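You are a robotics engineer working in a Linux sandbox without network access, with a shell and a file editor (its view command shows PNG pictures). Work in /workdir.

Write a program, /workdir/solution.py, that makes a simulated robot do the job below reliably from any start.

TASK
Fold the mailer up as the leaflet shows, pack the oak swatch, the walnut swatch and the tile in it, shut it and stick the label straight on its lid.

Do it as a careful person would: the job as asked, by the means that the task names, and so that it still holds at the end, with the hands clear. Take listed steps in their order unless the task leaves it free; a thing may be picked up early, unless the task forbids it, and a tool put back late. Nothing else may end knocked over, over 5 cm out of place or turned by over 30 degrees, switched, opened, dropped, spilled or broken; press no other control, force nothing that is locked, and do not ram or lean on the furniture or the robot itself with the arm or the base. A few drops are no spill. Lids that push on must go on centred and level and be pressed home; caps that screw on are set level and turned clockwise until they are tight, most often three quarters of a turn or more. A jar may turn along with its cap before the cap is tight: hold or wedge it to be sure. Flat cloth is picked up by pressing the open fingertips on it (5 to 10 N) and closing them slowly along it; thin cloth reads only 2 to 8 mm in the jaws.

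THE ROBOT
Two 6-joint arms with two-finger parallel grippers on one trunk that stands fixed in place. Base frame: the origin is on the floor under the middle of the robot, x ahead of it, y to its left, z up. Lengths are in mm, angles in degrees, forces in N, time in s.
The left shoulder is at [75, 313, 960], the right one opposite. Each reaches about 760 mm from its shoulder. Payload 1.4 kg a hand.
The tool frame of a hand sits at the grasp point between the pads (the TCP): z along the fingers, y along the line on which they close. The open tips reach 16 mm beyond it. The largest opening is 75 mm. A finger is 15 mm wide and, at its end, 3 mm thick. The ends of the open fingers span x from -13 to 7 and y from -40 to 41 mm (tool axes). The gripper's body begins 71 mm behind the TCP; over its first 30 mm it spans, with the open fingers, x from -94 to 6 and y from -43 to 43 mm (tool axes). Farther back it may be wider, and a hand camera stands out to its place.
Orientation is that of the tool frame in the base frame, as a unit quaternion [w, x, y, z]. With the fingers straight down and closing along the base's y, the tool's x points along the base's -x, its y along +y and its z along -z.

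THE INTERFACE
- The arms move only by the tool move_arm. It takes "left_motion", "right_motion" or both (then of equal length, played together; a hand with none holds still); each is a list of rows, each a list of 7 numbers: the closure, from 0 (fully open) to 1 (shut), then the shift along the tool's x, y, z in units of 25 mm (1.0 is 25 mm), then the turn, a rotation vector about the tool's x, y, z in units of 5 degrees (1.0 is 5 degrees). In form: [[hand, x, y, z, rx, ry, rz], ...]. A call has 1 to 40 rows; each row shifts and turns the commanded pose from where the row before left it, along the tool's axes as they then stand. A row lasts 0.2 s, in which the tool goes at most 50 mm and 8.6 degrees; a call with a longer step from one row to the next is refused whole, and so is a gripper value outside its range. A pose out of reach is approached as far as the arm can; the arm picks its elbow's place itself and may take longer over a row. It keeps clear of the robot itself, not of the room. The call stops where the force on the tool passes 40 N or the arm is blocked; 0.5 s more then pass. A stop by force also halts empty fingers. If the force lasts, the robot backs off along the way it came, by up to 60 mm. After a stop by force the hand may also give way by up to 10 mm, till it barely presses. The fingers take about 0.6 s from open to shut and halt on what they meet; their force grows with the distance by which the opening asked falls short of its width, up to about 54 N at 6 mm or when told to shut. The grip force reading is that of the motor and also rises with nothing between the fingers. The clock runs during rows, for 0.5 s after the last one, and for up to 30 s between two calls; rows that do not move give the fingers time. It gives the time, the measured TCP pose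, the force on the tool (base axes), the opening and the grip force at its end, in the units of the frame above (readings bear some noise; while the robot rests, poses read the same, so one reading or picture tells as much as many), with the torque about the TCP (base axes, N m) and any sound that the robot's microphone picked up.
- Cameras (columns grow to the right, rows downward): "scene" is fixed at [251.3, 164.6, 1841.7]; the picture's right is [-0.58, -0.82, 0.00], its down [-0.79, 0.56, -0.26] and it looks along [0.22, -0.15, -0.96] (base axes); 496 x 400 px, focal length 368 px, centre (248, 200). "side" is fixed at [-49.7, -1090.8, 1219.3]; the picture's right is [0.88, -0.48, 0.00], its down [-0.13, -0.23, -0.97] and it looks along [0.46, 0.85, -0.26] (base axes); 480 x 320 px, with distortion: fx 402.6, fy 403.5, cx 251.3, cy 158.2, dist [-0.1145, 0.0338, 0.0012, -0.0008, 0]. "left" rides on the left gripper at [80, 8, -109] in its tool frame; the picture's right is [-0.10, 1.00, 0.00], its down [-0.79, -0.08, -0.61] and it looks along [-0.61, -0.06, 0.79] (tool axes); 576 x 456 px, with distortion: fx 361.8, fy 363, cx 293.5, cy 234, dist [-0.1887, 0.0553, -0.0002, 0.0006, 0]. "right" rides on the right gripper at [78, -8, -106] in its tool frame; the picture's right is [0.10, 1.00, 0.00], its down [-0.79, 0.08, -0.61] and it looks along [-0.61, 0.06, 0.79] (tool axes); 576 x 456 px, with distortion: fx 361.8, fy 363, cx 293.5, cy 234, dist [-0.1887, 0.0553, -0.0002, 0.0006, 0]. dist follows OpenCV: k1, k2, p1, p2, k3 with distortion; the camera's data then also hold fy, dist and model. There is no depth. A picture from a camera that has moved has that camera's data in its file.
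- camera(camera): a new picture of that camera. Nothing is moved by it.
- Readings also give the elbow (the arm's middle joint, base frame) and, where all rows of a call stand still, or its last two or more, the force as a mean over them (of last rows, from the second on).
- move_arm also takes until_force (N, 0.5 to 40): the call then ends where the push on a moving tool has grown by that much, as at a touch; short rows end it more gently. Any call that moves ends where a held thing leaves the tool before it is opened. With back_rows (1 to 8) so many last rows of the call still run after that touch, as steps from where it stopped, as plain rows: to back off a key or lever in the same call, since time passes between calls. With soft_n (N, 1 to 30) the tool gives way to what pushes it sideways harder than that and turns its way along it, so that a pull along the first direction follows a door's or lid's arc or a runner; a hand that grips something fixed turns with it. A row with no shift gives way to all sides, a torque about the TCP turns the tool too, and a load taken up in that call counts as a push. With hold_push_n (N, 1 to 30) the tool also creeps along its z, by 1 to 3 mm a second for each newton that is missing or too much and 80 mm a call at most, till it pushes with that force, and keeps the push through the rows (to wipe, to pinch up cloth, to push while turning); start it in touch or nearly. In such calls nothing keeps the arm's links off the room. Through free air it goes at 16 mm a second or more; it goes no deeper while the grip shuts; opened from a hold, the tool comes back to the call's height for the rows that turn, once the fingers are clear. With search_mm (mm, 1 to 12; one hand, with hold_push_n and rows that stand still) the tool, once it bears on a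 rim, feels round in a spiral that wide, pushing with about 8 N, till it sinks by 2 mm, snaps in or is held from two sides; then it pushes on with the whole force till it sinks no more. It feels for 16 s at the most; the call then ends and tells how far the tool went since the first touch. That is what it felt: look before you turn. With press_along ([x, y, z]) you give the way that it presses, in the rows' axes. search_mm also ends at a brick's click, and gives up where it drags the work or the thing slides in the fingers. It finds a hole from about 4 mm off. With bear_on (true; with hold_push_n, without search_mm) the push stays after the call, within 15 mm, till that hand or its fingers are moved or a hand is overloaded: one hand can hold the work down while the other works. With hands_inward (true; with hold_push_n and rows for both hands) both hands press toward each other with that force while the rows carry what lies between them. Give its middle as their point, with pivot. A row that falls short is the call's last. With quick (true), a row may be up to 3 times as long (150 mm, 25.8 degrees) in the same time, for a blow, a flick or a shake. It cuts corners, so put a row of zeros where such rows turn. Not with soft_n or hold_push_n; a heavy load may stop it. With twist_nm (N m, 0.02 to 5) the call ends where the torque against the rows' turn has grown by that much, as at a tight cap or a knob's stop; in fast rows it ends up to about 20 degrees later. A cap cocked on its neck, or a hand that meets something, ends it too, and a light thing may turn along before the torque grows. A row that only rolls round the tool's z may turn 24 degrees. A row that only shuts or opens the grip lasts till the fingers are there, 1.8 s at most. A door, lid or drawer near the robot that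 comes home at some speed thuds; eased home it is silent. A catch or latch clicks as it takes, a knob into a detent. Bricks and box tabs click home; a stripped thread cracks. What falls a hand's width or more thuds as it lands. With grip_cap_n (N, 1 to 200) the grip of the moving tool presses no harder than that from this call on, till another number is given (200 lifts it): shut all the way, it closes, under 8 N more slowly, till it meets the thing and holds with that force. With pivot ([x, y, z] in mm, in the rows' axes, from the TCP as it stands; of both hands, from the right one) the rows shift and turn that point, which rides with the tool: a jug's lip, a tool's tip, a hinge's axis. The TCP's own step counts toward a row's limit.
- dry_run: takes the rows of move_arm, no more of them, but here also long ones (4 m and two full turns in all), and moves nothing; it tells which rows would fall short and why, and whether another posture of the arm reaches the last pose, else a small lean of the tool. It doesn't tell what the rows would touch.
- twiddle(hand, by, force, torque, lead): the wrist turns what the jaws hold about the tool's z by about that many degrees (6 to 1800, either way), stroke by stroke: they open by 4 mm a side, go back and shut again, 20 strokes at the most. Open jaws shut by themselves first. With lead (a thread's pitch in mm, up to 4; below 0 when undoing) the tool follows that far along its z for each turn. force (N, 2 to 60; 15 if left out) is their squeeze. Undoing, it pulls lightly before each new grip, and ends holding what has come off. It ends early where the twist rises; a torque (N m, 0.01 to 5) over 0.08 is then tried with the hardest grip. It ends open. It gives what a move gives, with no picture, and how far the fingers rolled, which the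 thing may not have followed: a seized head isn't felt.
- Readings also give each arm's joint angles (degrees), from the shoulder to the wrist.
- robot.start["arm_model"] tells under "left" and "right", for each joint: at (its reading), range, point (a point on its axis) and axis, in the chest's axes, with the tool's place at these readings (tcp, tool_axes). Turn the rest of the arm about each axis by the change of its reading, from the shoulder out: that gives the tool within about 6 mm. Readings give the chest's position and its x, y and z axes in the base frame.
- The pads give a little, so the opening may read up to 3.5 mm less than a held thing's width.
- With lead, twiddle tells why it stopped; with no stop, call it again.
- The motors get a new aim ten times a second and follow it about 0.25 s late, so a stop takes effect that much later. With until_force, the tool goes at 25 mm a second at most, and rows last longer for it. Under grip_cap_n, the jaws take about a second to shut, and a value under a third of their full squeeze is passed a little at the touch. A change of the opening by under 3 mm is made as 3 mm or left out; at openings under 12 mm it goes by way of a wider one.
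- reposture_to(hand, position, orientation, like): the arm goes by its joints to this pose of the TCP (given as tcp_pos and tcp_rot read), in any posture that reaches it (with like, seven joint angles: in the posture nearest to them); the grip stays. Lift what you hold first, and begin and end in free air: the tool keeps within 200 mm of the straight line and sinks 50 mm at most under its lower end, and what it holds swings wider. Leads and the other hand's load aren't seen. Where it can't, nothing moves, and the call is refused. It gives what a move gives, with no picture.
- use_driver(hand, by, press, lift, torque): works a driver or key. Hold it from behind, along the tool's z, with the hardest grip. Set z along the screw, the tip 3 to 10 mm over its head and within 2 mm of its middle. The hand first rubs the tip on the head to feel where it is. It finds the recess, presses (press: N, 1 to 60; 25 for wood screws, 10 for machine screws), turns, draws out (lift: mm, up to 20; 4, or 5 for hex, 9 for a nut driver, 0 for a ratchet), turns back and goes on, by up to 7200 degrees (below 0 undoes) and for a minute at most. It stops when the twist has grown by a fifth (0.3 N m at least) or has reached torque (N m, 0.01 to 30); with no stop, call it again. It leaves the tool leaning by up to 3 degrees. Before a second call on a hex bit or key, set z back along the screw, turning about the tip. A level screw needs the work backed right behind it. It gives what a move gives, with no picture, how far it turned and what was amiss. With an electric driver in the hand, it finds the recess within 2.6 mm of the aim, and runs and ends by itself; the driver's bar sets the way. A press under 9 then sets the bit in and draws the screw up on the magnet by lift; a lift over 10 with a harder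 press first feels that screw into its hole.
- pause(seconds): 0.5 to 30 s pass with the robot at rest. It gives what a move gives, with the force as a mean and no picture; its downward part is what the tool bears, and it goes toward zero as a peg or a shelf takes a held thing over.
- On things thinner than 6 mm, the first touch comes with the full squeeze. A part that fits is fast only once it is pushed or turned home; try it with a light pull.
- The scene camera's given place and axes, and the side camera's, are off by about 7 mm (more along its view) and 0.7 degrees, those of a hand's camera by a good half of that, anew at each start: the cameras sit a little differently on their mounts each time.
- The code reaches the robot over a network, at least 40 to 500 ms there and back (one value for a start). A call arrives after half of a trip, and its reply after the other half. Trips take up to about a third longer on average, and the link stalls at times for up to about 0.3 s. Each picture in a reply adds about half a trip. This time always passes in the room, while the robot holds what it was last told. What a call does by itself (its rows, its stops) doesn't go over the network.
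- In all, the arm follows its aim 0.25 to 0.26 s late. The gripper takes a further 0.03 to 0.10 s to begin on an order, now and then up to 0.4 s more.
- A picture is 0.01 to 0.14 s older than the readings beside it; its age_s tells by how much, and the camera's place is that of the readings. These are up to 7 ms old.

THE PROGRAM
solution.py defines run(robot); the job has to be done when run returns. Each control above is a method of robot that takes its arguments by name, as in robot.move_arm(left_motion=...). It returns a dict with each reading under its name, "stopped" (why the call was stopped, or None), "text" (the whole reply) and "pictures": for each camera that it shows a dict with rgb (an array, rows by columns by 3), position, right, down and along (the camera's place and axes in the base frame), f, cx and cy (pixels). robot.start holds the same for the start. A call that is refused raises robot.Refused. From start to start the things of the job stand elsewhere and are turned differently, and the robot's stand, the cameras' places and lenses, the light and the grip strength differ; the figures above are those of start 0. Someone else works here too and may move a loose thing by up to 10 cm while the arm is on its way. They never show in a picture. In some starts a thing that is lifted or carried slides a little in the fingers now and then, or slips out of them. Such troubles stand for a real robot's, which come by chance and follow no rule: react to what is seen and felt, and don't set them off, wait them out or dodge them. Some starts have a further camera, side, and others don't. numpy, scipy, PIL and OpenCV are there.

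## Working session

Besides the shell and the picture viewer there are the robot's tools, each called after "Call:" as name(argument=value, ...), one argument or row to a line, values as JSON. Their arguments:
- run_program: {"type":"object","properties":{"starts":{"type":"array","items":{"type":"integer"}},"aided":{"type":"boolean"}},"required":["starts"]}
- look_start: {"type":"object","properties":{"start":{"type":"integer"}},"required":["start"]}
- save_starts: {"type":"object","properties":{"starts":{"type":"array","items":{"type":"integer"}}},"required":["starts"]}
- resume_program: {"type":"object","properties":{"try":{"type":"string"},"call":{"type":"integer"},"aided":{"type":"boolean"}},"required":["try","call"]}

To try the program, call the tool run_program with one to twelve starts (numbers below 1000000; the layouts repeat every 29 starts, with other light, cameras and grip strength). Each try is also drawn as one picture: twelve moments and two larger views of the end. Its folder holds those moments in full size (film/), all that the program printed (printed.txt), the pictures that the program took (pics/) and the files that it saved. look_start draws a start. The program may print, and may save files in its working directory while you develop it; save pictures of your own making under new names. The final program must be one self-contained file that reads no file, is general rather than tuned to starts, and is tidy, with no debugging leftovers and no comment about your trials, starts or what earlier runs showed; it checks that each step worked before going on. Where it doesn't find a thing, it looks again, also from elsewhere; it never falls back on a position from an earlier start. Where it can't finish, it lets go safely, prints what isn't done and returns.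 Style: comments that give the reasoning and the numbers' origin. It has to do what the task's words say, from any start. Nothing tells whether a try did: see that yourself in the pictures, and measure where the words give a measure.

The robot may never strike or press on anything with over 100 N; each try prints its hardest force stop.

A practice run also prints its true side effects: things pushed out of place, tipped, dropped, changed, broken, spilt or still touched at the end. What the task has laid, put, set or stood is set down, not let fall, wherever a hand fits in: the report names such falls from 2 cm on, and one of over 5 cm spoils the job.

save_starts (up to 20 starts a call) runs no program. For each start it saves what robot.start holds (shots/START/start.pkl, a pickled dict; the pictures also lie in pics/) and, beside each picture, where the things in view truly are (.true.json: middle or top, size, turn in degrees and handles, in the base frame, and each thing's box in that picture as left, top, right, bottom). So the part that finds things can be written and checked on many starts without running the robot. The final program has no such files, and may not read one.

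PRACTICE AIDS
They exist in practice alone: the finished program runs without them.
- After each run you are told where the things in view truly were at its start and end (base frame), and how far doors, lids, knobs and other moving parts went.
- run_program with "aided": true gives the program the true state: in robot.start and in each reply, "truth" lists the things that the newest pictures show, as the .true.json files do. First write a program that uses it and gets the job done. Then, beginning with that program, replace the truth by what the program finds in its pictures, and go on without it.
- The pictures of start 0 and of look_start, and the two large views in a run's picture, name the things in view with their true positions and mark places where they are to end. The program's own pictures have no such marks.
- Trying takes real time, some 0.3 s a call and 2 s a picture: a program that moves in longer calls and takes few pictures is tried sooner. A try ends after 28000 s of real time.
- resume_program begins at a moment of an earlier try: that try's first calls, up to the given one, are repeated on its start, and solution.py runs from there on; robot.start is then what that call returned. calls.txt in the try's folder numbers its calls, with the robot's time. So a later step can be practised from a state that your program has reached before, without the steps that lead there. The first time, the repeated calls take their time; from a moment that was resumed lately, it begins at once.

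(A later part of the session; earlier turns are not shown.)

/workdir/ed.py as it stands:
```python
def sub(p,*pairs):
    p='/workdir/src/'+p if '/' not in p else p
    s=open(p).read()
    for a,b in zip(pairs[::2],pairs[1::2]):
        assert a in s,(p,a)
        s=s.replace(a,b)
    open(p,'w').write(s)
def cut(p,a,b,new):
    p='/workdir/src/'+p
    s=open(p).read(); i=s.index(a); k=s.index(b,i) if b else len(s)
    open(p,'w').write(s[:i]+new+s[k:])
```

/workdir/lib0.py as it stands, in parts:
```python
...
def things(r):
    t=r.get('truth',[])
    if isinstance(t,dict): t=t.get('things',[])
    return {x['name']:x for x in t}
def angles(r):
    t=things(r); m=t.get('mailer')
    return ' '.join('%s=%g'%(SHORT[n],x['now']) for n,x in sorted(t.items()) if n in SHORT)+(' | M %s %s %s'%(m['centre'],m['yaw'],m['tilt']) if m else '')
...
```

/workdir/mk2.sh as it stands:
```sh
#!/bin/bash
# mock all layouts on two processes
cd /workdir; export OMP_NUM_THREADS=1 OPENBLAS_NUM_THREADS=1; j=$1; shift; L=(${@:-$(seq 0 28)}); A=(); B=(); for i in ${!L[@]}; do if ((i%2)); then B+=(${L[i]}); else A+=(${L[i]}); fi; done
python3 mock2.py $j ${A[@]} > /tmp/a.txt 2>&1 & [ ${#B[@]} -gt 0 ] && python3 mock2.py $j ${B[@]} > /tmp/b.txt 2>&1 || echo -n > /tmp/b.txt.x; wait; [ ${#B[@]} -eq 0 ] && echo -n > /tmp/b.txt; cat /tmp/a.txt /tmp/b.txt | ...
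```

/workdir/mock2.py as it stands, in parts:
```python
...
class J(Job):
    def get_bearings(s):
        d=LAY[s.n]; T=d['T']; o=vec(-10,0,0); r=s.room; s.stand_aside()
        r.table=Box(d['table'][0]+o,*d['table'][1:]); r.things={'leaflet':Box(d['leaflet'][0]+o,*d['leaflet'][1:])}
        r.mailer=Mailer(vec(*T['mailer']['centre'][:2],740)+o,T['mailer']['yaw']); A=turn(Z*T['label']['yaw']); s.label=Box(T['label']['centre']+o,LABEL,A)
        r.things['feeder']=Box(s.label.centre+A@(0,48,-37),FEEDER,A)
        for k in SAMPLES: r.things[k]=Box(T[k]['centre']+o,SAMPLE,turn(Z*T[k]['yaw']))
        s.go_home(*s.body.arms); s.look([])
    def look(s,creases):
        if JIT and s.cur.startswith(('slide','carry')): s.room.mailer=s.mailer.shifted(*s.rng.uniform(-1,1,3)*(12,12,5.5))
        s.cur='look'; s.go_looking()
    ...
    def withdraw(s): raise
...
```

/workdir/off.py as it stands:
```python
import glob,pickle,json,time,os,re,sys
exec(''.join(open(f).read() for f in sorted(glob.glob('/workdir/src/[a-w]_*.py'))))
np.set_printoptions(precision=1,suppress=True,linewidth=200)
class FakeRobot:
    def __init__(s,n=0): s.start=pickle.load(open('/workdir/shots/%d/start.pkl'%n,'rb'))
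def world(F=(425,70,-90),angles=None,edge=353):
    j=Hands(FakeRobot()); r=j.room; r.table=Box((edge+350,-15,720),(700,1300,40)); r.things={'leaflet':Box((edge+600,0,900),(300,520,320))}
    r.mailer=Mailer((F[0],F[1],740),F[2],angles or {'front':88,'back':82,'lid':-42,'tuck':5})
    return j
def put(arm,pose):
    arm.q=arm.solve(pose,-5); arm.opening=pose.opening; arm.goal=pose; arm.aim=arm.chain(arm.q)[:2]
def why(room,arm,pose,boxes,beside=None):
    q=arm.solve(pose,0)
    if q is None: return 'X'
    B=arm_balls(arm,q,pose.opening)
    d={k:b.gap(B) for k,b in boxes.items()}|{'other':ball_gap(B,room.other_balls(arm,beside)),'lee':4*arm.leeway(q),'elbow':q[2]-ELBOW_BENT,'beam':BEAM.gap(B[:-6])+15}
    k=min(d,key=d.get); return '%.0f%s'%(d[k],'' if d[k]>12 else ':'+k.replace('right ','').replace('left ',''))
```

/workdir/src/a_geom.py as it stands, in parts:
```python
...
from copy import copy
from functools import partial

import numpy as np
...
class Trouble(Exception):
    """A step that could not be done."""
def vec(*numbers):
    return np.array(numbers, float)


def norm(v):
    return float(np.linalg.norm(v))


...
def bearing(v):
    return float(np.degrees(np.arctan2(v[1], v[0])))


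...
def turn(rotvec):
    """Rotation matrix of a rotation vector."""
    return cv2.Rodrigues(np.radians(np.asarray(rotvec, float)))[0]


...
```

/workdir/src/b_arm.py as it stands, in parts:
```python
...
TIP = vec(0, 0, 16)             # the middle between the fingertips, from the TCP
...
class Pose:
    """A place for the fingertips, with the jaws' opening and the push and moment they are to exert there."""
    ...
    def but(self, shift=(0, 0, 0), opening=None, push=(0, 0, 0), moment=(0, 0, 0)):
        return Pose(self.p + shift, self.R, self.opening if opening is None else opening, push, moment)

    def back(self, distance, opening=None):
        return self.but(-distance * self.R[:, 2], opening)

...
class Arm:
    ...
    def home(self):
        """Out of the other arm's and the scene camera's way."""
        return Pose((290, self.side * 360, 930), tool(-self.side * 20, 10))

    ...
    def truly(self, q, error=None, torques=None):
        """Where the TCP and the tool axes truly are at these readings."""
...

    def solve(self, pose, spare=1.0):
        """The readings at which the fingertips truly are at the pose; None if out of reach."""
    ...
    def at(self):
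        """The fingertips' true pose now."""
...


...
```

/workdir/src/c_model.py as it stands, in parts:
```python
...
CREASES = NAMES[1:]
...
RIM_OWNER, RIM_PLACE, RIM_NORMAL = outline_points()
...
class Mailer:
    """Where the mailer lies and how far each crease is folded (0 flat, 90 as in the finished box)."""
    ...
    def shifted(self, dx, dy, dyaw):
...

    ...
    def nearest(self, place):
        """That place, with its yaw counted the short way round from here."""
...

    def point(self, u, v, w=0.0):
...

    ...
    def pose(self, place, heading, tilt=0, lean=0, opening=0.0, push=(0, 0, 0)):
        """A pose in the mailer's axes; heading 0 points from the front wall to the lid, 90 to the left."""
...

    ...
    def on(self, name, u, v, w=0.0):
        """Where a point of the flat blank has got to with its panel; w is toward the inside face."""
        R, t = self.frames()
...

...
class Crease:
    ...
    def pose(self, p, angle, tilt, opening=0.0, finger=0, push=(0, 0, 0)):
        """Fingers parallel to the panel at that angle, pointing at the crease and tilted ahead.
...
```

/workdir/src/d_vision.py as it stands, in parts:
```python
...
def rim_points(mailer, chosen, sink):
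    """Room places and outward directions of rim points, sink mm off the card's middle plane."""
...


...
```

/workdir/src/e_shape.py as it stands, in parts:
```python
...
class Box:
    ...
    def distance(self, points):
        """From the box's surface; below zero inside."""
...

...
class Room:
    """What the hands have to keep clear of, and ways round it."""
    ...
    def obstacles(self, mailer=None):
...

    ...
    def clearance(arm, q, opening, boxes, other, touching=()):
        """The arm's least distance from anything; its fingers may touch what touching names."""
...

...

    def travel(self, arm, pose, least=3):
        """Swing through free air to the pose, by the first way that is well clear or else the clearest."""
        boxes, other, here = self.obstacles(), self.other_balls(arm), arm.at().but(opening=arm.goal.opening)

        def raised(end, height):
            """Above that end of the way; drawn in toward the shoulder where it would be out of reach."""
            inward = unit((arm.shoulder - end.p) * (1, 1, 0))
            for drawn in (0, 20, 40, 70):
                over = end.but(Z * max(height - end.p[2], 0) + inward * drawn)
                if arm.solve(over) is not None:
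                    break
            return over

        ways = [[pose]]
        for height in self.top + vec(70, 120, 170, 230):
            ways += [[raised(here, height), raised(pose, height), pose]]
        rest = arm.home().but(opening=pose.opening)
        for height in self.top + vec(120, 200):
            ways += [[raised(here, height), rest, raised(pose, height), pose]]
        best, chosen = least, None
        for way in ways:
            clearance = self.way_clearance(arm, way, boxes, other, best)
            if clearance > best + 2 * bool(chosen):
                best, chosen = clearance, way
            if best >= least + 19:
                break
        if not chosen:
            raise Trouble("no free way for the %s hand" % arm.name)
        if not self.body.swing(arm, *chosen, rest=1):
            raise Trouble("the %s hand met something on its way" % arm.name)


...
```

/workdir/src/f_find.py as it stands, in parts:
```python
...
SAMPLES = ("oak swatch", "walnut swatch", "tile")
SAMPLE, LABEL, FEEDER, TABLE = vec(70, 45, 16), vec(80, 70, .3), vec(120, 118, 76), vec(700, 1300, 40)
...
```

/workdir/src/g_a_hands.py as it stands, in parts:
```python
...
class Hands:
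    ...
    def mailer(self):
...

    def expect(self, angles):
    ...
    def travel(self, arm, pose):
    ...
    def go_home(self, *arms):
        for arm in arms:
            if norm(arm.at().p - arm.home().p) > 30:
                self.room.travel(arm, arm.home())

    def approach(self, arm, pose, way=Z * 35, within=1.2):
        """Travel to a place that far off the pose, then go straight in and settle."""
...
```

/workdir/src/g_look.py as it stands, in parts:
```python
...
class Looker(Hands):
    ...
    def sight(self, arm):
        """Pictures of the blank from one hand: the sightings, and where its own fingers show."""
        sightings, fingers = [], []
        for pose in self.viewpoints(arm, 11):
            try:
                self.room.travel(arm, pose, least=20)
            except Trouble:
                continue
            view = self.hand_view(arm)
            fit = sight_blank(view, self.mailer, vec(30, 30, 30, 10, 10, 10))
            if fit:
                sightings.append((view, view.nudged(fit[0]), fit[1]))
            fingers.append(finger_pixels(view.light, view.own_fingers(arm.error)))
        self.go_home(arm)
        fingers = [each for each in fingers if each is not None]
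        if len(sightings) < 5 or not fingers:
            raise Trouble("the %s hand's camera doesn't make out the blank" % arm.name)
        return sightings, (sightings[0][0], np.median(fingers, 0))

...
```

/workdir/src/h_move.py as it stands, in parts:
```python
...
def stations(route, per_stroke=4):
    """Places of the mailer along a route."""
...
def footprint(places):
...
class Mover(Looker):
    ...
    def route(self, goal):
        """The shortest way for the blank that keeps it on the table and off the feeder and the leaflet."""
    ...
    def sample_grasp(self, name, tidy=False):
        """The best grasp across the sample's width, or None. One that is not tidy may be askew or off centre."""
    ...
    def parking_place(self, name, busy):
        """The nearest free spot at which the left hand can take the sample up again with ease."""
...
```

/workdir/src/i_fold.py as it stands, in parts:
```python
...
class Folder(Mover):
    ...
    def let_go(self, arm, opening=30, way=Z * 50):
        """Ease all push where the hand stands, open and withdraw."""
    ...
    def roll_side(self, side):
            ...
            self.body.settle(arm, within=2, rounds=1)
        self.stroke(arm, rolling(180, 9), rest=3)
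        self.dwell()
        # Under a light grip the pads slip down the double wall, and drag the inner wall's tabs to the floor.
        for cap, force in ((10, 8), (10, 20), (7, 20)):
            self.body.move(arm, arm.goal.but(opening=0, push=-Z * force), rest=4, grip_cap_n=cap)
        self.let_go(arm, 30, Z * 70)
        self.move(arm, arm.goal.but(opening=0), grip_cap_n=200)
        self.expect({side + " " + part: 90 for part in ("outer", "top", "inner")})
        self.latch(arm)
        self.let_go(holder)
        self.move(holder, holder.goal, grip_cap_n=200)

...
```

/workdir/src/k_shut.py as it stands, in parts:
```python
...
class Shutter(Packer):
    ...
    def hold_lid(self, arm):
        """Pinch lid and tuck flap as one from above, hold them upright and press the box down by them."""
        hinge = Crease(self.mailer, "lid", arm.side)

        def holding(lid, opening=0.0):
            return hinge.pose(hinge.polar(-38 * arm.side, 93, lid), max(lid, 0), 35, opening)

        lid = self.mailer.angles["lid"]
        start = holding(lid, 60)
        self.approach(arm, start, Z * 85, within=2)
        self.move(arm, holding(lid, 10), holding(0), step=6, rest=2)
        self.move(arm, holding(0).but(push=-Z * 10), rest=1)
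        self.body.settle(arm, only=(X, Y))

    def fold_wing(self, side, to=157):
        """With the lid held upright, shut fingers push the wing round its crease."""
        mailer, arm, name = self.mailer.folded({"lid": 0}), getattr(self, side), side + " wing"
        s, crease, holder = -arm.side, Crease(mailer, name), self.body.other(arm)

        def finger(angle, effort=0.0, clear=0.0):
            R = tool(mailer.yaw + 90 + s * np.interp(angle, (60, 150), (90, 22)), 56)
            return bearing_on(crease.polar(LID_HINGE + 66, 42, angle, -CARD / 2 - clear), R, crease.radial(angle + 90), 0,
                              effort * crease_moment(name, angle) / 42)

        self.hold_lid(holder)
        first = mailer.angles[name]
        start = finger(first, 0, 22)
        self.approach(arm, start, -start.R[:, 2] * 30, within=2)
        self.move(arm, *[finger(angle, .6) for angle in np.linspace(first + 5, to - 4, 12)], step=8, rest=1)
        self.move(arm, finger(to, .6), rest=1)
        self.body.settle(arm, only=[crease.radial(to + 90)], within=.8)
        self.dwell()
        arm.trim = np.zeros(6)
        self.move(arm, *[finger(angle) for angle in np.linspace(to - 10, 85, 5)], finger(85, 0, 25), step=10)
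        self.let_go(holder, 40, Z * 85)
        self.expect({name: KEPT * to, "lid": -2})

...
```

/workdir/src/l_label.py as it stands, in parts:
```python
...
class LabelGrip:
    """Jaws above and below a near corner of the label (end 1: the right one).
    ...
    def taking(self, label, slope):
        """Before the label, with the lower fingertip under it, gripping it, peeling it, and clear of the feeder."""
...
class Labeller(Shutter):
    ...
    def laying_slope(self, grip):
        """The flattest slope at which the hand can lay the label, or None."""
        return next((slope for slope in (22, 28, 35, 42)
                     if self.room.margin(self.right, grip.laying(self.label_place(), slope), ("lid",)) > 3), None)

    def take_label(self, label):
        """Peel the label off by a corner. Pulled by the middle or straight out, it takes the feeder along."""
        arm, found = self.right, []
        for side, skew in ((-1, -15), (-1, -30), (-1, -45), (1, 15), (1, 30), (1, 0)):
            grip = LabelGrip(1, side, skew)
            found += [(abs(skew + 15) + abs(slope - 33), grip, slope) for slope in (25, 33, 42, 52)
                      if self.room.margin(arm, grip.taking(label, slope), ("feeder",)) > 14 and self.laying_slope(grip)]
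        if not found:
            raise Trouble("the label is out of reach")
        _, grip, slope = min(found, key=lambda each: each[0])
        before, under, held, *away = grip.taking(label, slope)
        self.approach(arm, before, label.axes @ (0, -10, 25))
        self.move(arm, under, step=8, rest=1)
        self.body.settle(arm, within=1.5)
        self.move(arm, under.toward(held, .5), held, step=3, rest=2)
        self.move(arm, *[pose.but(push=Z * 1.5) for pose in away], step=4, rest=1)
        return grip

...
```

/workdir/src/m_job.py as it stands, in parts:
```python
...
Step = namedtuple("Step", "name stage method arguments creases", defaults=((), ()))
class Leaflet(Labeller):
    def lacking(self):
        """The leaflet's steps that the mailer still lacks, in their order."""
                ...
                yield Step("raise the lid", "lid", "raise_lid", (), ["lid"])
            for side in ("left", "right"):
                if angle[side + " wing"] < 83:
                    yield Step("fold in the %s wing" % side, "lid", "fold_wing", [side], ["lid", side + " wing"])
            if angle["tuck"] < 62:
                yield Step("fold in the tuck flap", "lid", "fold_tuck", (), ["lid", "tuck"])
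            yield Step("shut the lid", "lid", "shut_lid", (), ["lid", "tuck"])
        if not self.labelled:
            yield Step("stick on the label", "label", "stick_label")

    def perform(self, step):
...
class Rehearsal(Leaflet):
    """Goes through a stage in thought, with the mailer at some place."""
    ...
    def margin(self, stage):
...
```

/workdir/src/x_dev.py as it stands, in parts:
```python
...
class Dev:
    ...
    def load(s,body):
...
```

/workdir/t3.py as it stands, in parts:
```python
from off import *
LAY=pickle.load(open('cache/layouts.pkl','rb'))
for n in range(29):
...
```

```bash
cd /workdir && cat ed.py && cat > src/n_job.py <<'E'

# ---------------------------------------------------------------- the job


class Job(Leaflet):
    """Looks, does the first thing that is lacking, and looks again."""

    def __init__(self, robot):
        super().__init__(robot)
        self.places = {}

    def usual_place(self, stage):
        """Front and back wall are folded with the blank sideways; from then on the front wall faces the robot."""
        x = self.room.edge + 55
        if stage == "walls":
            return Mailer((np.clip(x, 390, 415), 30, self.room.top), 0)
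        return Mailer((np.clip(x, 388, 400), 15, self.room.top), -89)

    def margin_at(self, place, stage):
        rehearsal = Rehearsal(self, Mailer(place.origin, place.yaw, self.mailer.angles))
        rim = rim_points(rehearsal.mailer, slice(None), np.zeros(len(RIM_OWNER)))[0]
        return min([box.distance(rim).min() for box in rehearsal.room.things.values()]
                   + [place.origin[0] - self.room.edge - 30, rehearsal.margin(stage)])

    def place_for(self, stage):
        """The place nearest to the usual one at which the stage can be done with room to spare."""
        if stage not in self.places:
            usual, best = self.usual_place(stage), (-np.inf, None)
            shifts = product((0, -12, 12), (0, 20, 40, 60, 80, -20), (0, -7, 7, 14))
            for shift in sorted(shifts, key=lambda shift: norm(shift / vec(12, 25, 7))):
                place = usual.shifted(*shift)
                best = max(best, (self.margin_at(place, stage), place), key=lambda each: each[0])
                if best[0] > 9:
                    break
            self.places[stage] = best[1] or usual
        return self.mailer.nearest(self.places[stage])

    def astray(self, stage, place):
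        """Moving it gets it within about 10 mm and 4 degrees of a place."""
        off = max(norm(self.mailer.origin - place.origin) / 10, abs(self.mailer.yaw - place.yaw) / 4)
        return off > 4 or off > 1 and self.margin_at(self.mailer, stage) < min(4, self.margin_at(place, stage) - 3)

    def needed_ground(self, stage, place):
        """Points of the table that the mailer, or a hand at its left end, will come down on."""
        sideways, facing = self.usual_place("walls"), place if stage == "ends" else self.usual_place("ends")
        ground = [[self.usual_place("lid").point(u, v, 8) for u in (-140, -90) for v in (-50, 0, 50, 110)]]
        if stage == "walls":
            ground += [footprint(stations(self.route(place))), [sideways.point(u, 325, 8) for u in (-50, 0, 50)]]
        if stage != "lid":
            ground += [footprint([facing]), [facing.point(u, v, 8) for u in (-260, -300) for v in (-50, 0, 50)]]
        return np.vstack(ground)

    def next_step(self):
        step = next(self.lacking(), None)
        if step is None or self.mailer.angles["lid"] > 80:
            return step
        place = self.place_for(step.stage)
        busy = self.needed_ground(step.stage, place)
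        for name in SAMPLES:
            if name not in self.packed and (self.room.things[name].distance(busy).min() < 15
                                            or not self.sample_grasp(name, tidy=True)):
                return Step("set the %s aside" % name, step.stage, "park", (name, busy))
        if not self.astray(step.stage, place):
            return step
        if self.mailer.angles["front"] < 60:
            return Step("slide the blank into place", step.stage, "slide_once", [place])
        return Step("carry the mailer into place", step.stage, "carry", [place])

    def work(self):
        self.get_bearings()
        tries = Counter()
        while step := self.next_step():
            tries[step.name] += 1
            if tries[step.name] > (16 if "into place" in step.name else 5):
                raise Trouble("several tries to %s came to nothing" % step.name)
            try:
                self.perform(step)
            except Trouble as trouble:
                print("Trying to %s: %s." % (step.name, trouble))
                self.withdraw()
            self.look(step.creases)
E
python3 - <<'E'
from ed import *
sub('src/a_geom.py','from functools import partial\n','from itertools import product\n')
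sub('src/m_job.py','''"stick on the label", "label", "stick_label"''','''"stick on the label", "lid", "stick_label"''')
E
grep -n partial src/*.py; ./mk2.sh 0 0 2 5 14
```

```text
def sub(p,*pairs):
    p='/workdir/src/'+p if '/' not in p else p
    s=open(p).read()
    for a,b in zip(pairs[::2],pairs[1::2]):
        assert a in s,(p,a)
        s=s.replace(a,b)
    open(p,'w').write(s)
def cut(p,a,b,new):
    p='/workdir/src/'+p
    s=open(p).read(); i=s.index(a); k=s.index(b,i) if b else len(s)
    open(p,'w').write(s[:i]+new+s[k:])
Trying to fold in the left wing: no free way for the right hand.
0 FAIL fold in the left wing: no free way for the right hand @travel park2 slide3 carry1 
Trying to fold in the left wing: no free way for the right hand.
Trying to fold in the left wing: no free way for the right hand.
Trying to fold in the left wing: no free way for the right hand.
2 FAIL fold in the left wing: no free way for the right hand @travel park4 slide1 carry2 set tile aside/l walnut 6; roll up right si/r feeder 3; pack tile/l elbow -1
5 FAIL fold in the left wing: no free way for the right hand @travel park1 slide2 carry1 
14 FAIL fold in the left wing: no free way for the right hand @travel park2 slide3 carry1 
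```

```bash
cd /workdir && cat > mock_extra.py <<'E'
_travel=Room.travel
def dbg(r,arm,pose,least=3):
    try: return _travel(r,arm,pose,least)
    except Trouble:
        if os.environ.get('DBG'): print('  from',arm.at().p,why(r,arm,arm.at(),r.obstacles()),'to',pose.p,why(r,arm,pose,r.obstacles()),arm.q,arm.solve(pose),r.mailer.origin,r.mailer.yaw)
        raise
Room.travel=dbg
E
DBG=1 python3 mock2.py 0 0
```

```text
  from [ 330. -260.  980.] 67 to [472.4 -15.9 984.6] X [-10.9  -4.6 109.7  71.1  47.2 -83.8] None [391.  15. 740.] -89.0
Trying to fold in the left wing: no free way for the right hand.
0 FAIL fold in the left wing: no free way for the right hand @dbg park2 slide3 carry1 
```

```bash
cd /workdir && python3 - <<'E'
from ed import *
sub('k_shut.py','self.approach(arm, start, Z * 85, within=2)','self.approach(arm, start, -start.R[:, 2] * 100, within=2)',
 'self.let_go(holder, 40, Z * 85)','self.let_go(holder, 40, -holder.goal.R[:, 2] * 100)')
sub('i_fold.py','''        self.expect({side + " " + part: 90 for part in ("outer", "top", "inner")})
''','''        self.expect({name: 90 for name in CREASES if name in ("front", "back") or side in name and "wing" not in name})
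''')
E
time DBG=1 ./mk2.sh 0
```

```text
Traceback (most recent call last):
  File "/workdir/mock2.py", line 58, in <module>
    try: j.work()
         ~~~~~~^^
  File "<string>", line 2203, in work
  File "/workdir/mock2.py", line 50, in next_step
    st=Job.next_step(s); s.cur=st[0] if st else ''; s.seq.append(s.cur); return st
  File "<string>", line 2188, in next_step
  File "<string>", line 2163, in place_for
  File "<string>", line 2154, in margin_at
  File "<string>", line 2128, in margin
  File "<string>", line 2077, in perform
  File "<string>", line 2030, in stick_label
  File "<string>", line 1203, in go_home
  File "<string>", line 3, in dbg
  File "<string>", line 962, in travel
  File "<string>", line 329, in swing
  File "/workdir/mock2.py", line 23, in logged
    j=b.job; r=play(b,tracks,rest,**o)
      ^^^^^
AttributeError: 'StillBody' object has no attribute 'job'
Traceback (most recent call last):
  File "/workdir/mock2.py", line 58, in <module>
    try: j.work()
         ~~~~~~^^
  File "<string>", line 2203, in work
  File "/workdir/mock2.py", line 50, in next_step
    st=Job.next_step(s); s.cur=st[0] if st else ''; s.seq.append(s.cur); return st
  File "<string>", line 2188, in next_step
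  File "<string>", line 2163, in place_for
  File "<string>", line 2154, in margin_at
  File "<string>", line 2128, in margin
  File "<string>", line 2077, in perform
  File "<string>", line 2030, in stick_label
  File "<string>", line 1203, in go_home
  File "<string>", line 3, in dbg
  File "<string>", line 962, in travel
  File "<string>", line 329, in swing
  File "/workdir/mock2.py", line 23, in logged
    j=b.job; r=play(b,tracks,rest,**o)
      ^^^^^
AttributeError: 'StillBody' object has no attribute 'job'
real	0m22.712s
user	0m38.269s
sys	0m0.493s
```

```bash
cd /workdir && python3 - <<'E'
from ed import *
sub('g_a_hands.py','                self.room.travel(arm, arm.home())','                self.travel(arm, arm.home())')
E
time DBG=1 ./mk2.sh 0
```

```text
Still running in the background as job /tmp/bash_jobs.1000/78d0ee9323c8 (pid 9456).
```

```bash
cd /workdir && cat /tmp/a.txt /tmp/b.txt | cut -c1-250
```

```text
  from [359.2  48.3 918.8] 30 to [330. 260. 980.] 74 [ 66.7  30.1 148.6 -80.5 147.4 -81.4] [ -9.1  -5.7 109.9  69.5  50.1 -79.4] [391.  15. 740.] -89.0
0 FAIL look: no free way for the left hand @dbg park2 slide3 carry1 
  from [368.2  68.3 918.8] 16 to [330. 260. 980.] 83 [ 63.3  29.4 152.  -84.  144.  -82.3] [ -7.9  -7.5 111.1  66.8  52.3 -73.8] [400.  35. 740.] -89.0
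2 FAIL look: no free way for the left hand @dbg park4 slide1 carry2 set tile aside/l walnut 6; roll up right si/r feeder 3
  from [356.2  48.3 918.8] 30 to [330. 260. 980.] 72 [ 67.2  29.9 148.9 -80.5 147.9 -81.3] [ -9.1  -5.4 109.6  70.   50.1 -80.3] [388.  15. 740.] -89.0
4 FAIL look: no free way for the left hand @dbg park5 slide2 carry2 set tile aside/l self 5
  from [356.2  48.3 918.8] 30 to [330. 260. 980.] 72 [ 67.2  29.9 148.9 -80.5 147.9 -81.3] [ -9.1  -5.4 109.6  70.   50.1 -80.3] [388.  15. 740.] -89.0
6 FAIL look: no free way for the left hand @dbg park2 slide3 carry1 
  from [356.2  48.3 918.8] 30 to [330. 260. 980.] 72 [ 67.2  29.9 148.9 -80.5 147.9 -81.3] [ -9.1  -5.4 109.6  70.   50.1 -80.3] [388.  15. 740.] -89.0
8 FAIL look: no free way for the left hand @dbg park2 slide3 carry1 lift tuck flap's/l self 6
  from [356.2  48.3 918.8] 30 to [330. 260. 980.] 72 [ 67.2  29.9 148.9 -80.5 147.9 -81.3] [ -9.1  -5.4 109.6  70.   50.1 -80.3] [388.  15. 740.] -89.0
10 FAIL look: no free way for the left hand @dbg park3 slide4 carry1 
  from [356.2  48.3 918.8] 30 to [330. 260. 980.] 72 [ 67.2  29.9 148.9 -80.5 147.9 -81.3] [ -9.1  -5.4 109.6  70.   50.1 -80.3] [388.  15. 740.] -89.0
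12 FAIL look: no free way for the left hand @dbg park0 slide1 carry2 pack tile/l elbow -1
  from [356.2  48.3 918.8] 30 to [330. 260. 980.] 72 [ 67.2  29.9 148.9 -80.5 147.9 -81.3] [ -9.1  -5.4 109.6  70.   50.1 -80.3] [388.  15. 740.] -89.0
1 FAIL look: no free way for the left hand @dbg park3 slide2 carry2 
Trying to set the tile aside: there is no room to set the tile aside.
3 FAIL set the tile aside: there is no room to set the tile aside @perform park2 slide0 carry0 
  from [359.2  48.3 918.8] 30 to [330. 260. 980.] 74 [ 66.7  30.1 148.6 -80.5 147.4 -81.4] [ -9.1  -5.7 109.9  69.5  50.1 -79.4] [391.  15. 740.] -89.0
5 FAIL look: no free way for the left hand @dbg park1 slide2 carry1 
  from [356.2  48.3 918.8] 30 to [330. 260. 980.] 72 [ 67.2  29.9 148.9 -80.5 147.9 -81.3] [ -9.1  -5.4 109.6  70.   50.1 -80.3] [388.  15. 740.] -89.0
7 FAIL look: no free way for the left hand @dbg park3 slide4 carry1 
  from [359.2  48.3 918.8] 30 to [330. 260. 980.] 74 [ 66.7  30.1 148.6 -80.5 147.4 -81.4] [ -9.1  -5.7 109.9  69.5  50.1 -79.4] [391.  15. 740.] -89.0
9 FAIL look: no free way for the left hand @dbg park2 slide4 carry1 
  from [356.2  48.3 918.8] 30 to [330. 260. 980.] 72 [ 67.2  29.9 148.9 -80.5 147.9 -81.3] [ -9.1  -5.4 109.6  70.   50.1 -80.3] [388.  15. 740.] -89.0
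11 FAIL look: no free way for the left hand @dbg park3 slide2 carry2 
  from [356.2  48.3 918.8] 30 to [330. 260. 980.] 72 [ 67.2  29.9 148.9 -80.5 147.9 -81.3] [ -9.1  -5.4 109.6  70.   50.1 -80.3] [388.  15. 740.] -89.0
13 FAIL look: no free way for the left hand @dbg park2 slide3 carry2 
Trying to set the tile aside: the tile is out of reach.
15 FAIL set the tile aside: the tile is out of reach @perform park3 slide0 carry0 
  from [352.4  64.2 918.8] 35 to [330. 260. 980.] 76 [ 67.8  29.5 147.4 -75.8 155.4 -78.4] [ -7.7  -6.1 109.6  68.9  52.5 -76.9] [388.  35. 740.] -82.0
17 FAIL look: no free way for the left hand @dbg park2 slide3 carry1 lift tuck flap's/l self 5
  from [356.2  48.3 918.8] 30 to [330. 260. 980.] 72 [ 67.2  29.9 148.9 -80.5 147.9 -81.3] [ -9.1  -5.4 109.6  70.   50.1 -80.3] [388.  15. 740.] -89.0
19 FAIL look: no free way for the left hand @dbg park3 slide4 carry1 
```

```bash
cd /workdir && kill -- -$(cat /tmp/bash_jobs.1000/78d0ee9323c8/pid); cat > t4.py <<'E'
from off import *
LAY=pickle.load(open('cache/layouts.pkl','rb'))
for n in eval(sys.argv[1]):
    j=Job(FakeRobot()); r=j.room
    d=LAY[n]; T=d['T']; o=vec(-10,0,0); A=turn(Z*T['label']['yaw']); j.label=Box(T['label']['centre']+o,LABEL,A)
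    r.table=Box(d['table'][0]+o,*d['table'][1:]); r.things={'leaflet':Box(d['leaflet'][0]+o,*d['leaflet'][1:]),'feeder':Box(j.label.centre+A@(0,48,-37),FEEDER,A)}
    r.mailer=Mailer((390,15,740),-89,{k:90 for k in CREASES})
    for a in j.body.arms: put(a,a.home())
    out=[]
    for side, skew in ((-1, -15), (-1, -30), (-1, -45), (1, 15), (1, 30), (1, 0)):
        g=LabelGrip(1,side,skew)
        out.append('%d,%d: %s L%s'%(side,skew,[int(max(-99,r.margin(j.right,g.taking(j.label,s),('feeder',)))) for s in (25,33,42,52)],j.laying_slope(g)))
    h=Rehearsal(j,r.mailer); t0=time.time(); m=h.margin('lid')
    print(n,*out,'%.0f %.1fs'%(m,time.time()-t0))
E
python3 t4.py "range(29)"
```

```text
0 -1,-15: [52, 59, 64, 58] L28 -1,-30: [40, 43, 47, 52] L35 -1,-45: [28, 27, 27, 29] LNone 1,15: [61, 64, 64, 57] L22 1,30: [58, 63, 63, 59] L28 1,0: [48, 62, 65, 50] L22 9 4.8s
1 -1,-15: [52, 59, 64, 64] L28 -1,-30: [40, 43, 47, 52] L35 -1,-45: [28, 27, 27, 29] LNone 1,15: [-99, -99, -99, -99] L22 1,30: [-99, -99, -99, -99] L28 1,0: [2, -99, -99, 4] L22 9 5.5s
2 -1,-15: [4, 16, 20, 27] L28 -1,-30: [18, 31, 34, 40] L35 -1,-45: [20, 27, 27, 29] LNone 1,15: [-99, -99, -99, -99] L22 1,30: [-99, -99, -99, -99] L28 1,0: [-99, -99, -99, -99] L22 7 3.0s
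3 -1,-15: [52, 59, 64, 64] L28 -1,-30: [40, 43, 47, 43] L35 -1,-45: [23, 19, 11, -99] LNone 1,15: [-99, -99, -99, -99] L22 1,30: [-99, -99, -99, -99] L28 1,0: [12, 8, 8, 12] L22 9 5.1s
4 -1,-15: [-13, -11, -6, 4] L28 -1,-30: [-3, -1, 2, 8] L35 -1,-45: [11, 11, 14, 18] LNone 1,15: [-99, -99, -99, -99] L22 1,30: [-99, -99, -99, -99] L28 1,0: [-99, -99, -99, -99] L22 -inf 0.8s
5 -1,-15: [52, 59, 64, 64] L28 -1,-30: [40, 43, 47, 52] L35 -1,-45: [28, 27, 27, 29] LNone 1,15: [61, 64, 64, 64] L22 1,30: [58, 63, 63, 63] L28 1,0: [48, 53, 54, 61] L22 9 3.9s
6 -1,-15: [52, 59, 64, 64] L28 -1,-30: [40, 43, 47, 52] L35 -1,-45: [28, 27, 27, 29] LNone 1,15: [13, 14, 20, 27] L22 1,30: [-99, -99, -99, -99] L28 1,0: [9, 45, 51, 61] L22 9 3.6s
7 -1,-15: [52, 59, 64, 61] L28 -1,-30: [40, 43, 42, 34] L35 -1,-45: [-99, -99, -99, -99] LNone 1,15: [-99, -99, -99, -99] L22 1,30: [-99, -99, -99, -99] L28 1,0: [-99, -99, -99, -99] L22 9 1.9s
8 -1,-15: [52, 59, 64, 64] L28 -1,-30: [40, 43, 47, 52] L35 -1,-45: [28, 27, 27, 29] LNone 1,15: [36, 39, 45, 54] L22 1,30: [-99, 3, 10, 17] L28 1,0: [48, 61, 65, 66] L22 9 8.0s
9 -1,-15: [52, 59, 64, 64] L28 -1,-30: [40, 43, 47, 52] L35 -1,-45: [28, 27, 27, 29] LNone 1,15: [27, 29, 34, 42] L22 1,30: [-99, -99, -99, 0] L28 1,0: [48, 53, 59, 66] L22 9 4.5s
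10 -1,-15: [52, 59, 64, 64] L28 -1,-30: [40, 43, 47, 52] L35 -1,-45: [28, 27, 27, 29] LNone 1,15: [52, 57, 64, 64] L22 1,30: [24, 28, 36, 46] L28 1,0: [48, 62, 65, 66] L22 9 5.7s
11 -1,-15: [-99, 35, 59, 64] L28 -1,-30: [25, 43, 47, 52] L35 -1,-45: [28, 27, 27, 29] LNone 1,15: [-99, 34, 60, 64] L22 1,30: [-99, 25, 51, 63] L28 1,0: [48, 62, 65, 66] L22 9 4.7s
12 -1,-15: [-99, -99, 18, 53] L28 -1,-30: [7, 25, 45, 52] L35 -1,-45: [14, 27, 27, 29] LNone 1,15: [-99, -99, 8, 47] L22 1,30: [-99, -99, 5, 44] L28 1,0: [-99, 9, 35, 66] L22 9 3.9s
13 -1,-15: [-99, 24, 48, 64] L28 -1,-30: [16, 43, 47, 52] L35 -1,-45: [28, 27, 27, 29] LNone 1,15: [-99, 22, 49, 64] L22 1,30: [-99, 13, 39, 63] L28 1,0: [39, 54, 65, 66] L22 9 2.8s
14 -1,-15: [52, 59, 64, 64] L28 -1,-30: [40, 43, 47, 52] L35 -1,-45: [28, 27, 27, 29] LNone 1,15: [55, 61, 64, 64] L22 1,30: [27, 32, 39, 50] L28 1,0: [48, 62, 65, 66] L22 9 4.7s
15 -1,-15: [52, 59, 64, 64] L28 -1,-30: [40, 43, 47, 52] L35 -1,-45: [28, 27, 27, 29] LNone 1,15: [-99, -99, 0, 3] L22 1,30: [-99, -99, -99, -99] L28 1,0: [8, 30, 35, 43] L22 9 4.9s
16 -1,-15: [13, 38, 28, 21] L28 -1,-30: [-99, 43, 47, 48] L35 -1,-45: [-99, 27, 27, 29] LNone 1,15: [61, 64, 64, 64] L22 1,30: [15, 62, 63, 63] L28 1,0: [48, 62, 65, 66] L22 9 3.8s
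17 -1,-15: [-99, 1, 26, 55] L28 -1,-30: [3, 18, 37, 52] L35 -1,-45: [23, 27, 27, 29] LNone 1,15: [-99, -99, -99, 38] L22 1,30: [-99, -99, 9, 48] L28 1,0: [-99, -99, 13, 50] L22 9 3.4s
18 -1,-15: [52, 59, 64, 64] L28 -1,-30: [13, 39, 47, 50] L35 -1,-45: [-99, -99, -99, -99] LNone 1,15: [-99, -99, -99, -99] L22 1,30: [-99, -99, -99, -99] L28 1,0: [-99, -99, -99, -99] L22 9 1.4s
19 -1,-15: [52, 59, 64, 64] L28 -1,-30: [40, 43, 47, 52] L35 -1,-45: [28, 27, 27, 29] LNone 1,15: [10, 11, 16, 25] L22 1,30: [-99, -99, -99, -99] L28 1,0: [37, 40, 45, 53] L22 9 2.8s
20 -1,-15: [52, 57, 47, 34] L28 -1,-30: [34, 24, 8, -99] L35 -1,-45: [-99, -99, -99, -99] LNone 1,15: [-99, -99, -99, -99] L22 1,30: [-99, -99, -99, -99] L28 1,0: [4, -99, -99, -99] L22 9 0.9s
21 -1,-15: [52, 59, 64, 64] L28 -1,-30: [40, 43, 47, 52] L35 -1,-45: [28, 27, 27, 29] LNone 1,15: [61, 64, 64, 64] L22 1,30: [58, 63, 63, 63] L28 1,0: [48, 62, 65, 66] L22 9 2.0s
22 -1,-15: [52, 59, 64, 57] L28 -1,-30: [40, 43, 45, 33] L35 -1,-45: [16, 7, -99, -99] LNone 1,15: [-99, -99, -99, -99] L22 1,30: [-99, -99, -99, -99] L28 1,0: [20, 17, 17, 21] L22 9 1.3s
23 -1,-15: [4, 13, 18, 25] L28 -1,-30: [18, 21, 25, 31] L35 -1,-45: [20, 27, 27, 29] LNone 1,15: [-99, -99, -99, -99] L22 1,30: [-99, -99, -99, -99] L28 1,0: [-99, -99, -99, 1] L22 9 1.2s
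24 -1,-15: [52, 59, 64, 64] L28 -1,-30: [40, 43, 47, 52] L35 -1,-45: [28, 27, 27, 29] LNone 1,15: [15, 17, 24, 30] L22 1,30: [-99, -99, -99, -99] L28 1,0: [-99, 32, 56, 66] L22 9 1.6s
25 -1,-15: [-99, -99, -99, -99] L28 -1,-30: [-99, -99, -99, 5] L35 -1,-45: [-99, -2, 8, 21] LNone 1,15: [-99, -99, 0, 31] L22 1,30: [-99, -99, -99, 0] L28 1,0: [11, 27, 44, 64] L22 11 0.7s
26 -1,-15: [19, 40, 63, 64] L28 -1,-30: [35, 43, 47, 52] L35 -1,-45: [-99, 11, 24, 24] LNone 1,15: [-99, -99, -99, -99] L22 1,30: [-99, -99, -99, -99] L28 1,0: [-99, -99, -99, -99] L22 9 1.1s
27 -1,-15: [-99, -99, -99, -99] L28 -1,-30: [-99, -99, -99, 6] L35 -1,-45: [-21, -16, -7, 2] LNone 1,15: [-99, -99, -99, -99] L22 1,30: [-99, -99, -99, -99] L28 1,0: [-99, -99, 0, 28] L22 10 0.5s
28 -1,-15: [38, 57, 64, 64] L28 -1,-30: [40, 43, 47, 52] L35 -1,-45: [-99, -99, 1, 5] LNone 1,15: [-99, -99, -99, -99] L22 1,30: [-99, -99, -99, -99] L28 1,0: [-99, -99, -99, -99] L22 9 0.9s
```

```bash
cd /workdir && python3 - <<'E'
from ed import *
cut('e_shape.py','        ways = [[pose]]\n','        best, chosen = least, None','''        ways = [[pose]] + [[raised(here, height), raised(pose, height), pose]
                           for height in self.top + vec(70, 120, 170, 230)]
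        for leaving in (raised(here, self.top + 120), raised(here, self.top + 200), here.but(Y * 100 * arm.side),
                        here.back(60)):
            ways += [[leaving, *between, raised(pose, self.top + height), pose] for height in (120, 200)
                     for between in ([], [arm.home().but(opening=pose.opening)])]
        least = min(least, self.clearance(arm, arm.q, arm.opening, boxes, other) - 2)
''')
sub('e_shape.py','''            if best >= least + 19:
''','''            if best >= ample:
''','''    def travel(self, arm, pose, least=3):''','''    def travel(self, arm, pose, least=3, ample=22):''')
sub('g_look.py','self.room.travel(arm, pose, least=20)','self.room.travel(arm, pose, 20, 39)')
cut('l_label.py','''        arm, found = self.right, []''','''        before, under, held''','''        arm, best = self.right, (0, None, None)
        options = product(((-1, -15), (-1, -30), (-1, -38), (1, 0), (1, 15)), (25, 33, 42, 52, 62))
        for (side, skew), slope in sorted(options, key=lambda each: abs(each[0][1] + 15) + abs(each[1] - 33)):
            grip = LabelGrip(1, side, skew)
            margin = self.room.margin(arm, grip.taking(label, slope), ("feeder",))
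            if margin > best[0] and self.laying_slope(grip):
                best = margin, grip, slope
            if best[0] > 14:
                break
        _, grip, slope = best
        if not grip:
            raise Trouble("the label is out of reach")
''')
sub('l_label.py','(22, 28, 35, 42)','(22, 28, 35, 42, 50)')
sub('n_job.py','if best[0] > 9:','if best[0] > 6:')
E
cat >> mock_extra.py <<'E'
E
time DBG=1 timeout 570 ./mk2.sh 0 0 1 2 4 25 27 18 5
```

```text
Traceback (most recent call last):
  File "/workdir/mock2.py", line 60, in <module>
    c=Counter(x.split()[0] for x in j.seq)
  File "/workdir/mock2.py", line 60, in <genexpr>
    c=Counter(x.split()[0] for x in j.seq)
              ~~~~~~~~~^^^
IndexError: list index out of range
Traceback (most recent call last):
  File "/workdir/mock2.py", line 60, in <module>
    c=Counter(x.split()[0] for x in j.seq)
  File "/workdir/mock2.py", line 60, in <genexpr>
    c=Counter(x.split()[0] for x in j.seq)
              ~~~~~~~~~^^^
IndexError: list index out of range
real	0m29.311s
user	0m45.741s
sys	0m0.396s
```

```bash
cd /workdir && sed -i 's/for x in j.seq)/for x in j.seq if x)/' mock2.py && time DBG=1 timeout 570 ./mk2.sh 0
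```

```text
0 ok park2 slide3 carry1 
  from [344.2  48.3 918.8] 31 to [330. 260. 980.] 63 [ 69.4  29.3 149.9 -80.3 150.1 -80.5] [ -9.   -3.9 108.1  72.2  50.2 -83.5] [376.  15. 740.] -89.0
  from [ 330. -260.  980.] 53 to [ 349.8 -207.7  782.1] 11:feeder [-11.6  -2.1 107.8  74.7  45.9 -89.9] [ -8.9  21.5 151.6 -24.9  46.8  21. ] [376.  35. 740.] -96.0
Trying to roll up the right side wall: no free way for the right hand.
Trying to set the walnut swatch aside: there is no room to set the walnut swatch aside.
Trying to set the tile aside: there is no room to set the tile aside.
  from [ 330. -260.  980.] 61 to [ 391.6 -209.1  782.1] 10:feeder [-11.8  -3.5 109.2  72.8  45.6 -87.2] [ -8.4  28.5 135.7 -10.3  43.5  13. ] [388.  35. 740.] -89.0
Trying to roll up the right side wall: no free way for the right hand.
Trying to set the tile aside: the tile is out of reach.
  from [352.4  64.2 918.8] 35 to [330. 260. 980.] 76 [ 67.8  29.5 147.4 -75.8 155.4 -78.4] [ -7.7  -6.1 109.6  68.9  52.5 -76.9] [388.  35. 740.] -82.0
  from [352.4  84.2 918.8] 33 to [330. 260. 980.] 80 [ 66.3  28.3 151.8 -79.7 153.9 -79.1] [ -6.2  -6.7 109.6  67.9  55.  -73.4] [388.  55. 740.] -82.0
1 ok park3 slide2 carry1 stick on label/r lee 1
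2 FAIL look: no free way for the left hand @dbg park4 slide1 carry2 set tile aside/l walnut 6; roll up right si/r feeder 3; pack tile/l elbow -1; in tuck flap/r feeder 2
3 FAIL set the tile aside: there is no room to set the tile aside @perform park2 slide0 carry0 
4 ok park4 slide2 carry2 set tile aside/l self 5; roll up right si/r feeder 7
5 ok park1 slide2 carry1 
6 ok park2 slide3 carry1 
7 ok park3 slide4 carry1 
8 ok park2 slide3 carry1 lift tuck flap's/l self 6
9 ok park2 slide4 carry1 
10 ok park3 slide4 carry1 
11 FAIL roll up the right side wall: no free way for the right hand @dbg park3 slide2 carry1 
12 FAIL roll up the right side wall: no free way for the right hand @dbg park0 slide1 carry1 
13 ok park2 slide3 carry2 
14 ok park2 slide3 carry1 
15 FAIL set the tile aside: the tile is out of reach @perform park3 slide0 carry0 
16 ok park1 slide2 carry1 
17 FAIL look: no free way for the left hand @dbg park2 slide3 carry1 lift tuck flap's/l self 5
18 ok park3 slide3 carry2 roll up right si/r feeder -2
19 ok park3 slide4 carry1 
20 ok park2 slide3 carry1 
21 ok park1 slide2 carry1 pack tile/l elbow -4
22 ok park2 slide3 carry1 
23 ok park3 slide2 carry2 
24 ok park2 slide2 carry2 slide blank into/l self 5
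25 ok park3 slide4 carry2 roll up right si/r feeder 8
26 FAIL set the walnut swatch aside: there is no room to set the walnut swatch aside @perform park2 slide0 carry0 
27 FAIL look: no free way for the left hand @dbg park3 slide2 carry1 
28 ok park4 slide3 carry2 roll up right si/r feeder 8
real	8m32.189s
user	15m0.433s
sys	0m3.636s
```

```bash
cd /workdir && cat > mock_extra.py <<'E'
_travel=Room.travel
def dbg(r,arm,pose,least=3,ample=22):
    try: return _travel(r,arm,pose,least,ample)
    except Trouble:
        if os.environ.get('DBG'):
            print('  from',arm.at().p,why(r,arm,arm.at(),r.obstacles()),'to',pose.p,why(r,arm,pose,r.obstacles()),arm.q,arm.solve(pose),r.mailer.origin,r.mailer.yaw)
            o=[]
            for q in r.body.between(arm,arm.q,arm.solve(pose),22,10):
                p,R=arm.truly(q); o.append(why(r,arm,Pose(p+R@TIP,R,75),r.obstacles()))
            print('  ',*o)
        raise
Room.travel=dbg
_park=J.park
def park(s,name,busy):
    try: 
        b=s.room.things[name].centre; _park(s,name,busy)
        if os.environ.get('DBG'): print('  parked',name,b,s.room.things[name].centre)
    except Trouble:
        if os.environ.get('DBG'):
            print('  ',name,{k:(s.room.things[k].centre,round(s.room.things[k].yaw)) for k in SAMPLES},len(s.parking_place(name,busy)))
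            g=s.sample_grasp(name); print('  ',g and (g.p,bearing(g.R[:,1])-90,s.left.solve(g)))
        raise
J.park=park
E
DBG=1 python3 mock2.py 0 3 15 26 & DBG=1 python3 mock2.py 0 17 > /tmp/b.txt; wait; cat /tmp/b.txt
```

```text
  parked walnut swatch [452. 373. 748.] [485. 400. 748.]
   tile {'oak swatch': (array([409., 481., 748.]), 9), 'walnut swatch': (array([485., 400., 748.]), 13), 'tile': (array([647., 246., 748.]), -176)} 86
   (array([647. , 246. , 746.5]), 4.0, array([ 5.9, 74.8, 36.2, 44.1, 94.1,  9. ]))
Trying to set the tile aside: there is no room to set the tile aside.
3 FAIL set the tile aside: there is no room to set the tile aside @park park2 slide0 carry0 
  parked oak swatch [408. 350. 748.] [410. 415. 748.]
  parked walnut swatch [374. 219. 748.] [515. 355. 748.]
   tile {'oak swatch': (array([410., 415., 748.]), 18), 'walnut swatch': (array([515., 355., 748.]), -173), 'tile': (array([665., 314., 748.]), -98)} 139
   None
Trying to set the tile aside: the tile is out of reach.
15 FAIL set the tile aside: the tile is out of reach @park park3 slide0 carry0 
  parked oak swatch [279. 338. 748.] [365. 415. 748.]
   walnut swatch {'oak swatch': (array([365., 415., 748.]), 21), 'walnut swatch': (array([270., 242., 748.]), 52), 'tile': (array([406., 237., 748.]), -6)} 116
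   (array([270. , 242. , 746.5]), 52.00000000000003, array([ 24.7,  11.1, 151.3,  12. , 114.1,  75.5]))
Trying to set the walnut swatch aside: there is no room to set the walnut swatch aside.
26 FAIL set the walnut swatch aside: there is no room to set the walnut swatch aside @park park2 slide0 carry0 
  parked walnut swatch [385. 301. 748.] [485. 400. 748.]
  parked tile [504. 270. 748.] [530. 310. 748.]
  from [352.4  64.2 918.8] 35 to [330. 260. 980.] 76 [ 67.8  29.5 147.4 -75.8 155.4 -78.4] [ -7.7  -6.1 109.6  68.9  52.5 -76.9] [388.  35. 740.] -82.0
   34 27 26 25 20 9:lid -1:lid -2:tuck -6:tuck -7:tuck -7:tuck -7:tuck -1:tuck 9:tuck 9:tuck 24 41 60 81 89 88 86 85 83 76
17 FAIL look: no free way for the left hand @dbg park2 slide3 carry1 lift tuck flap's/l self 5
```

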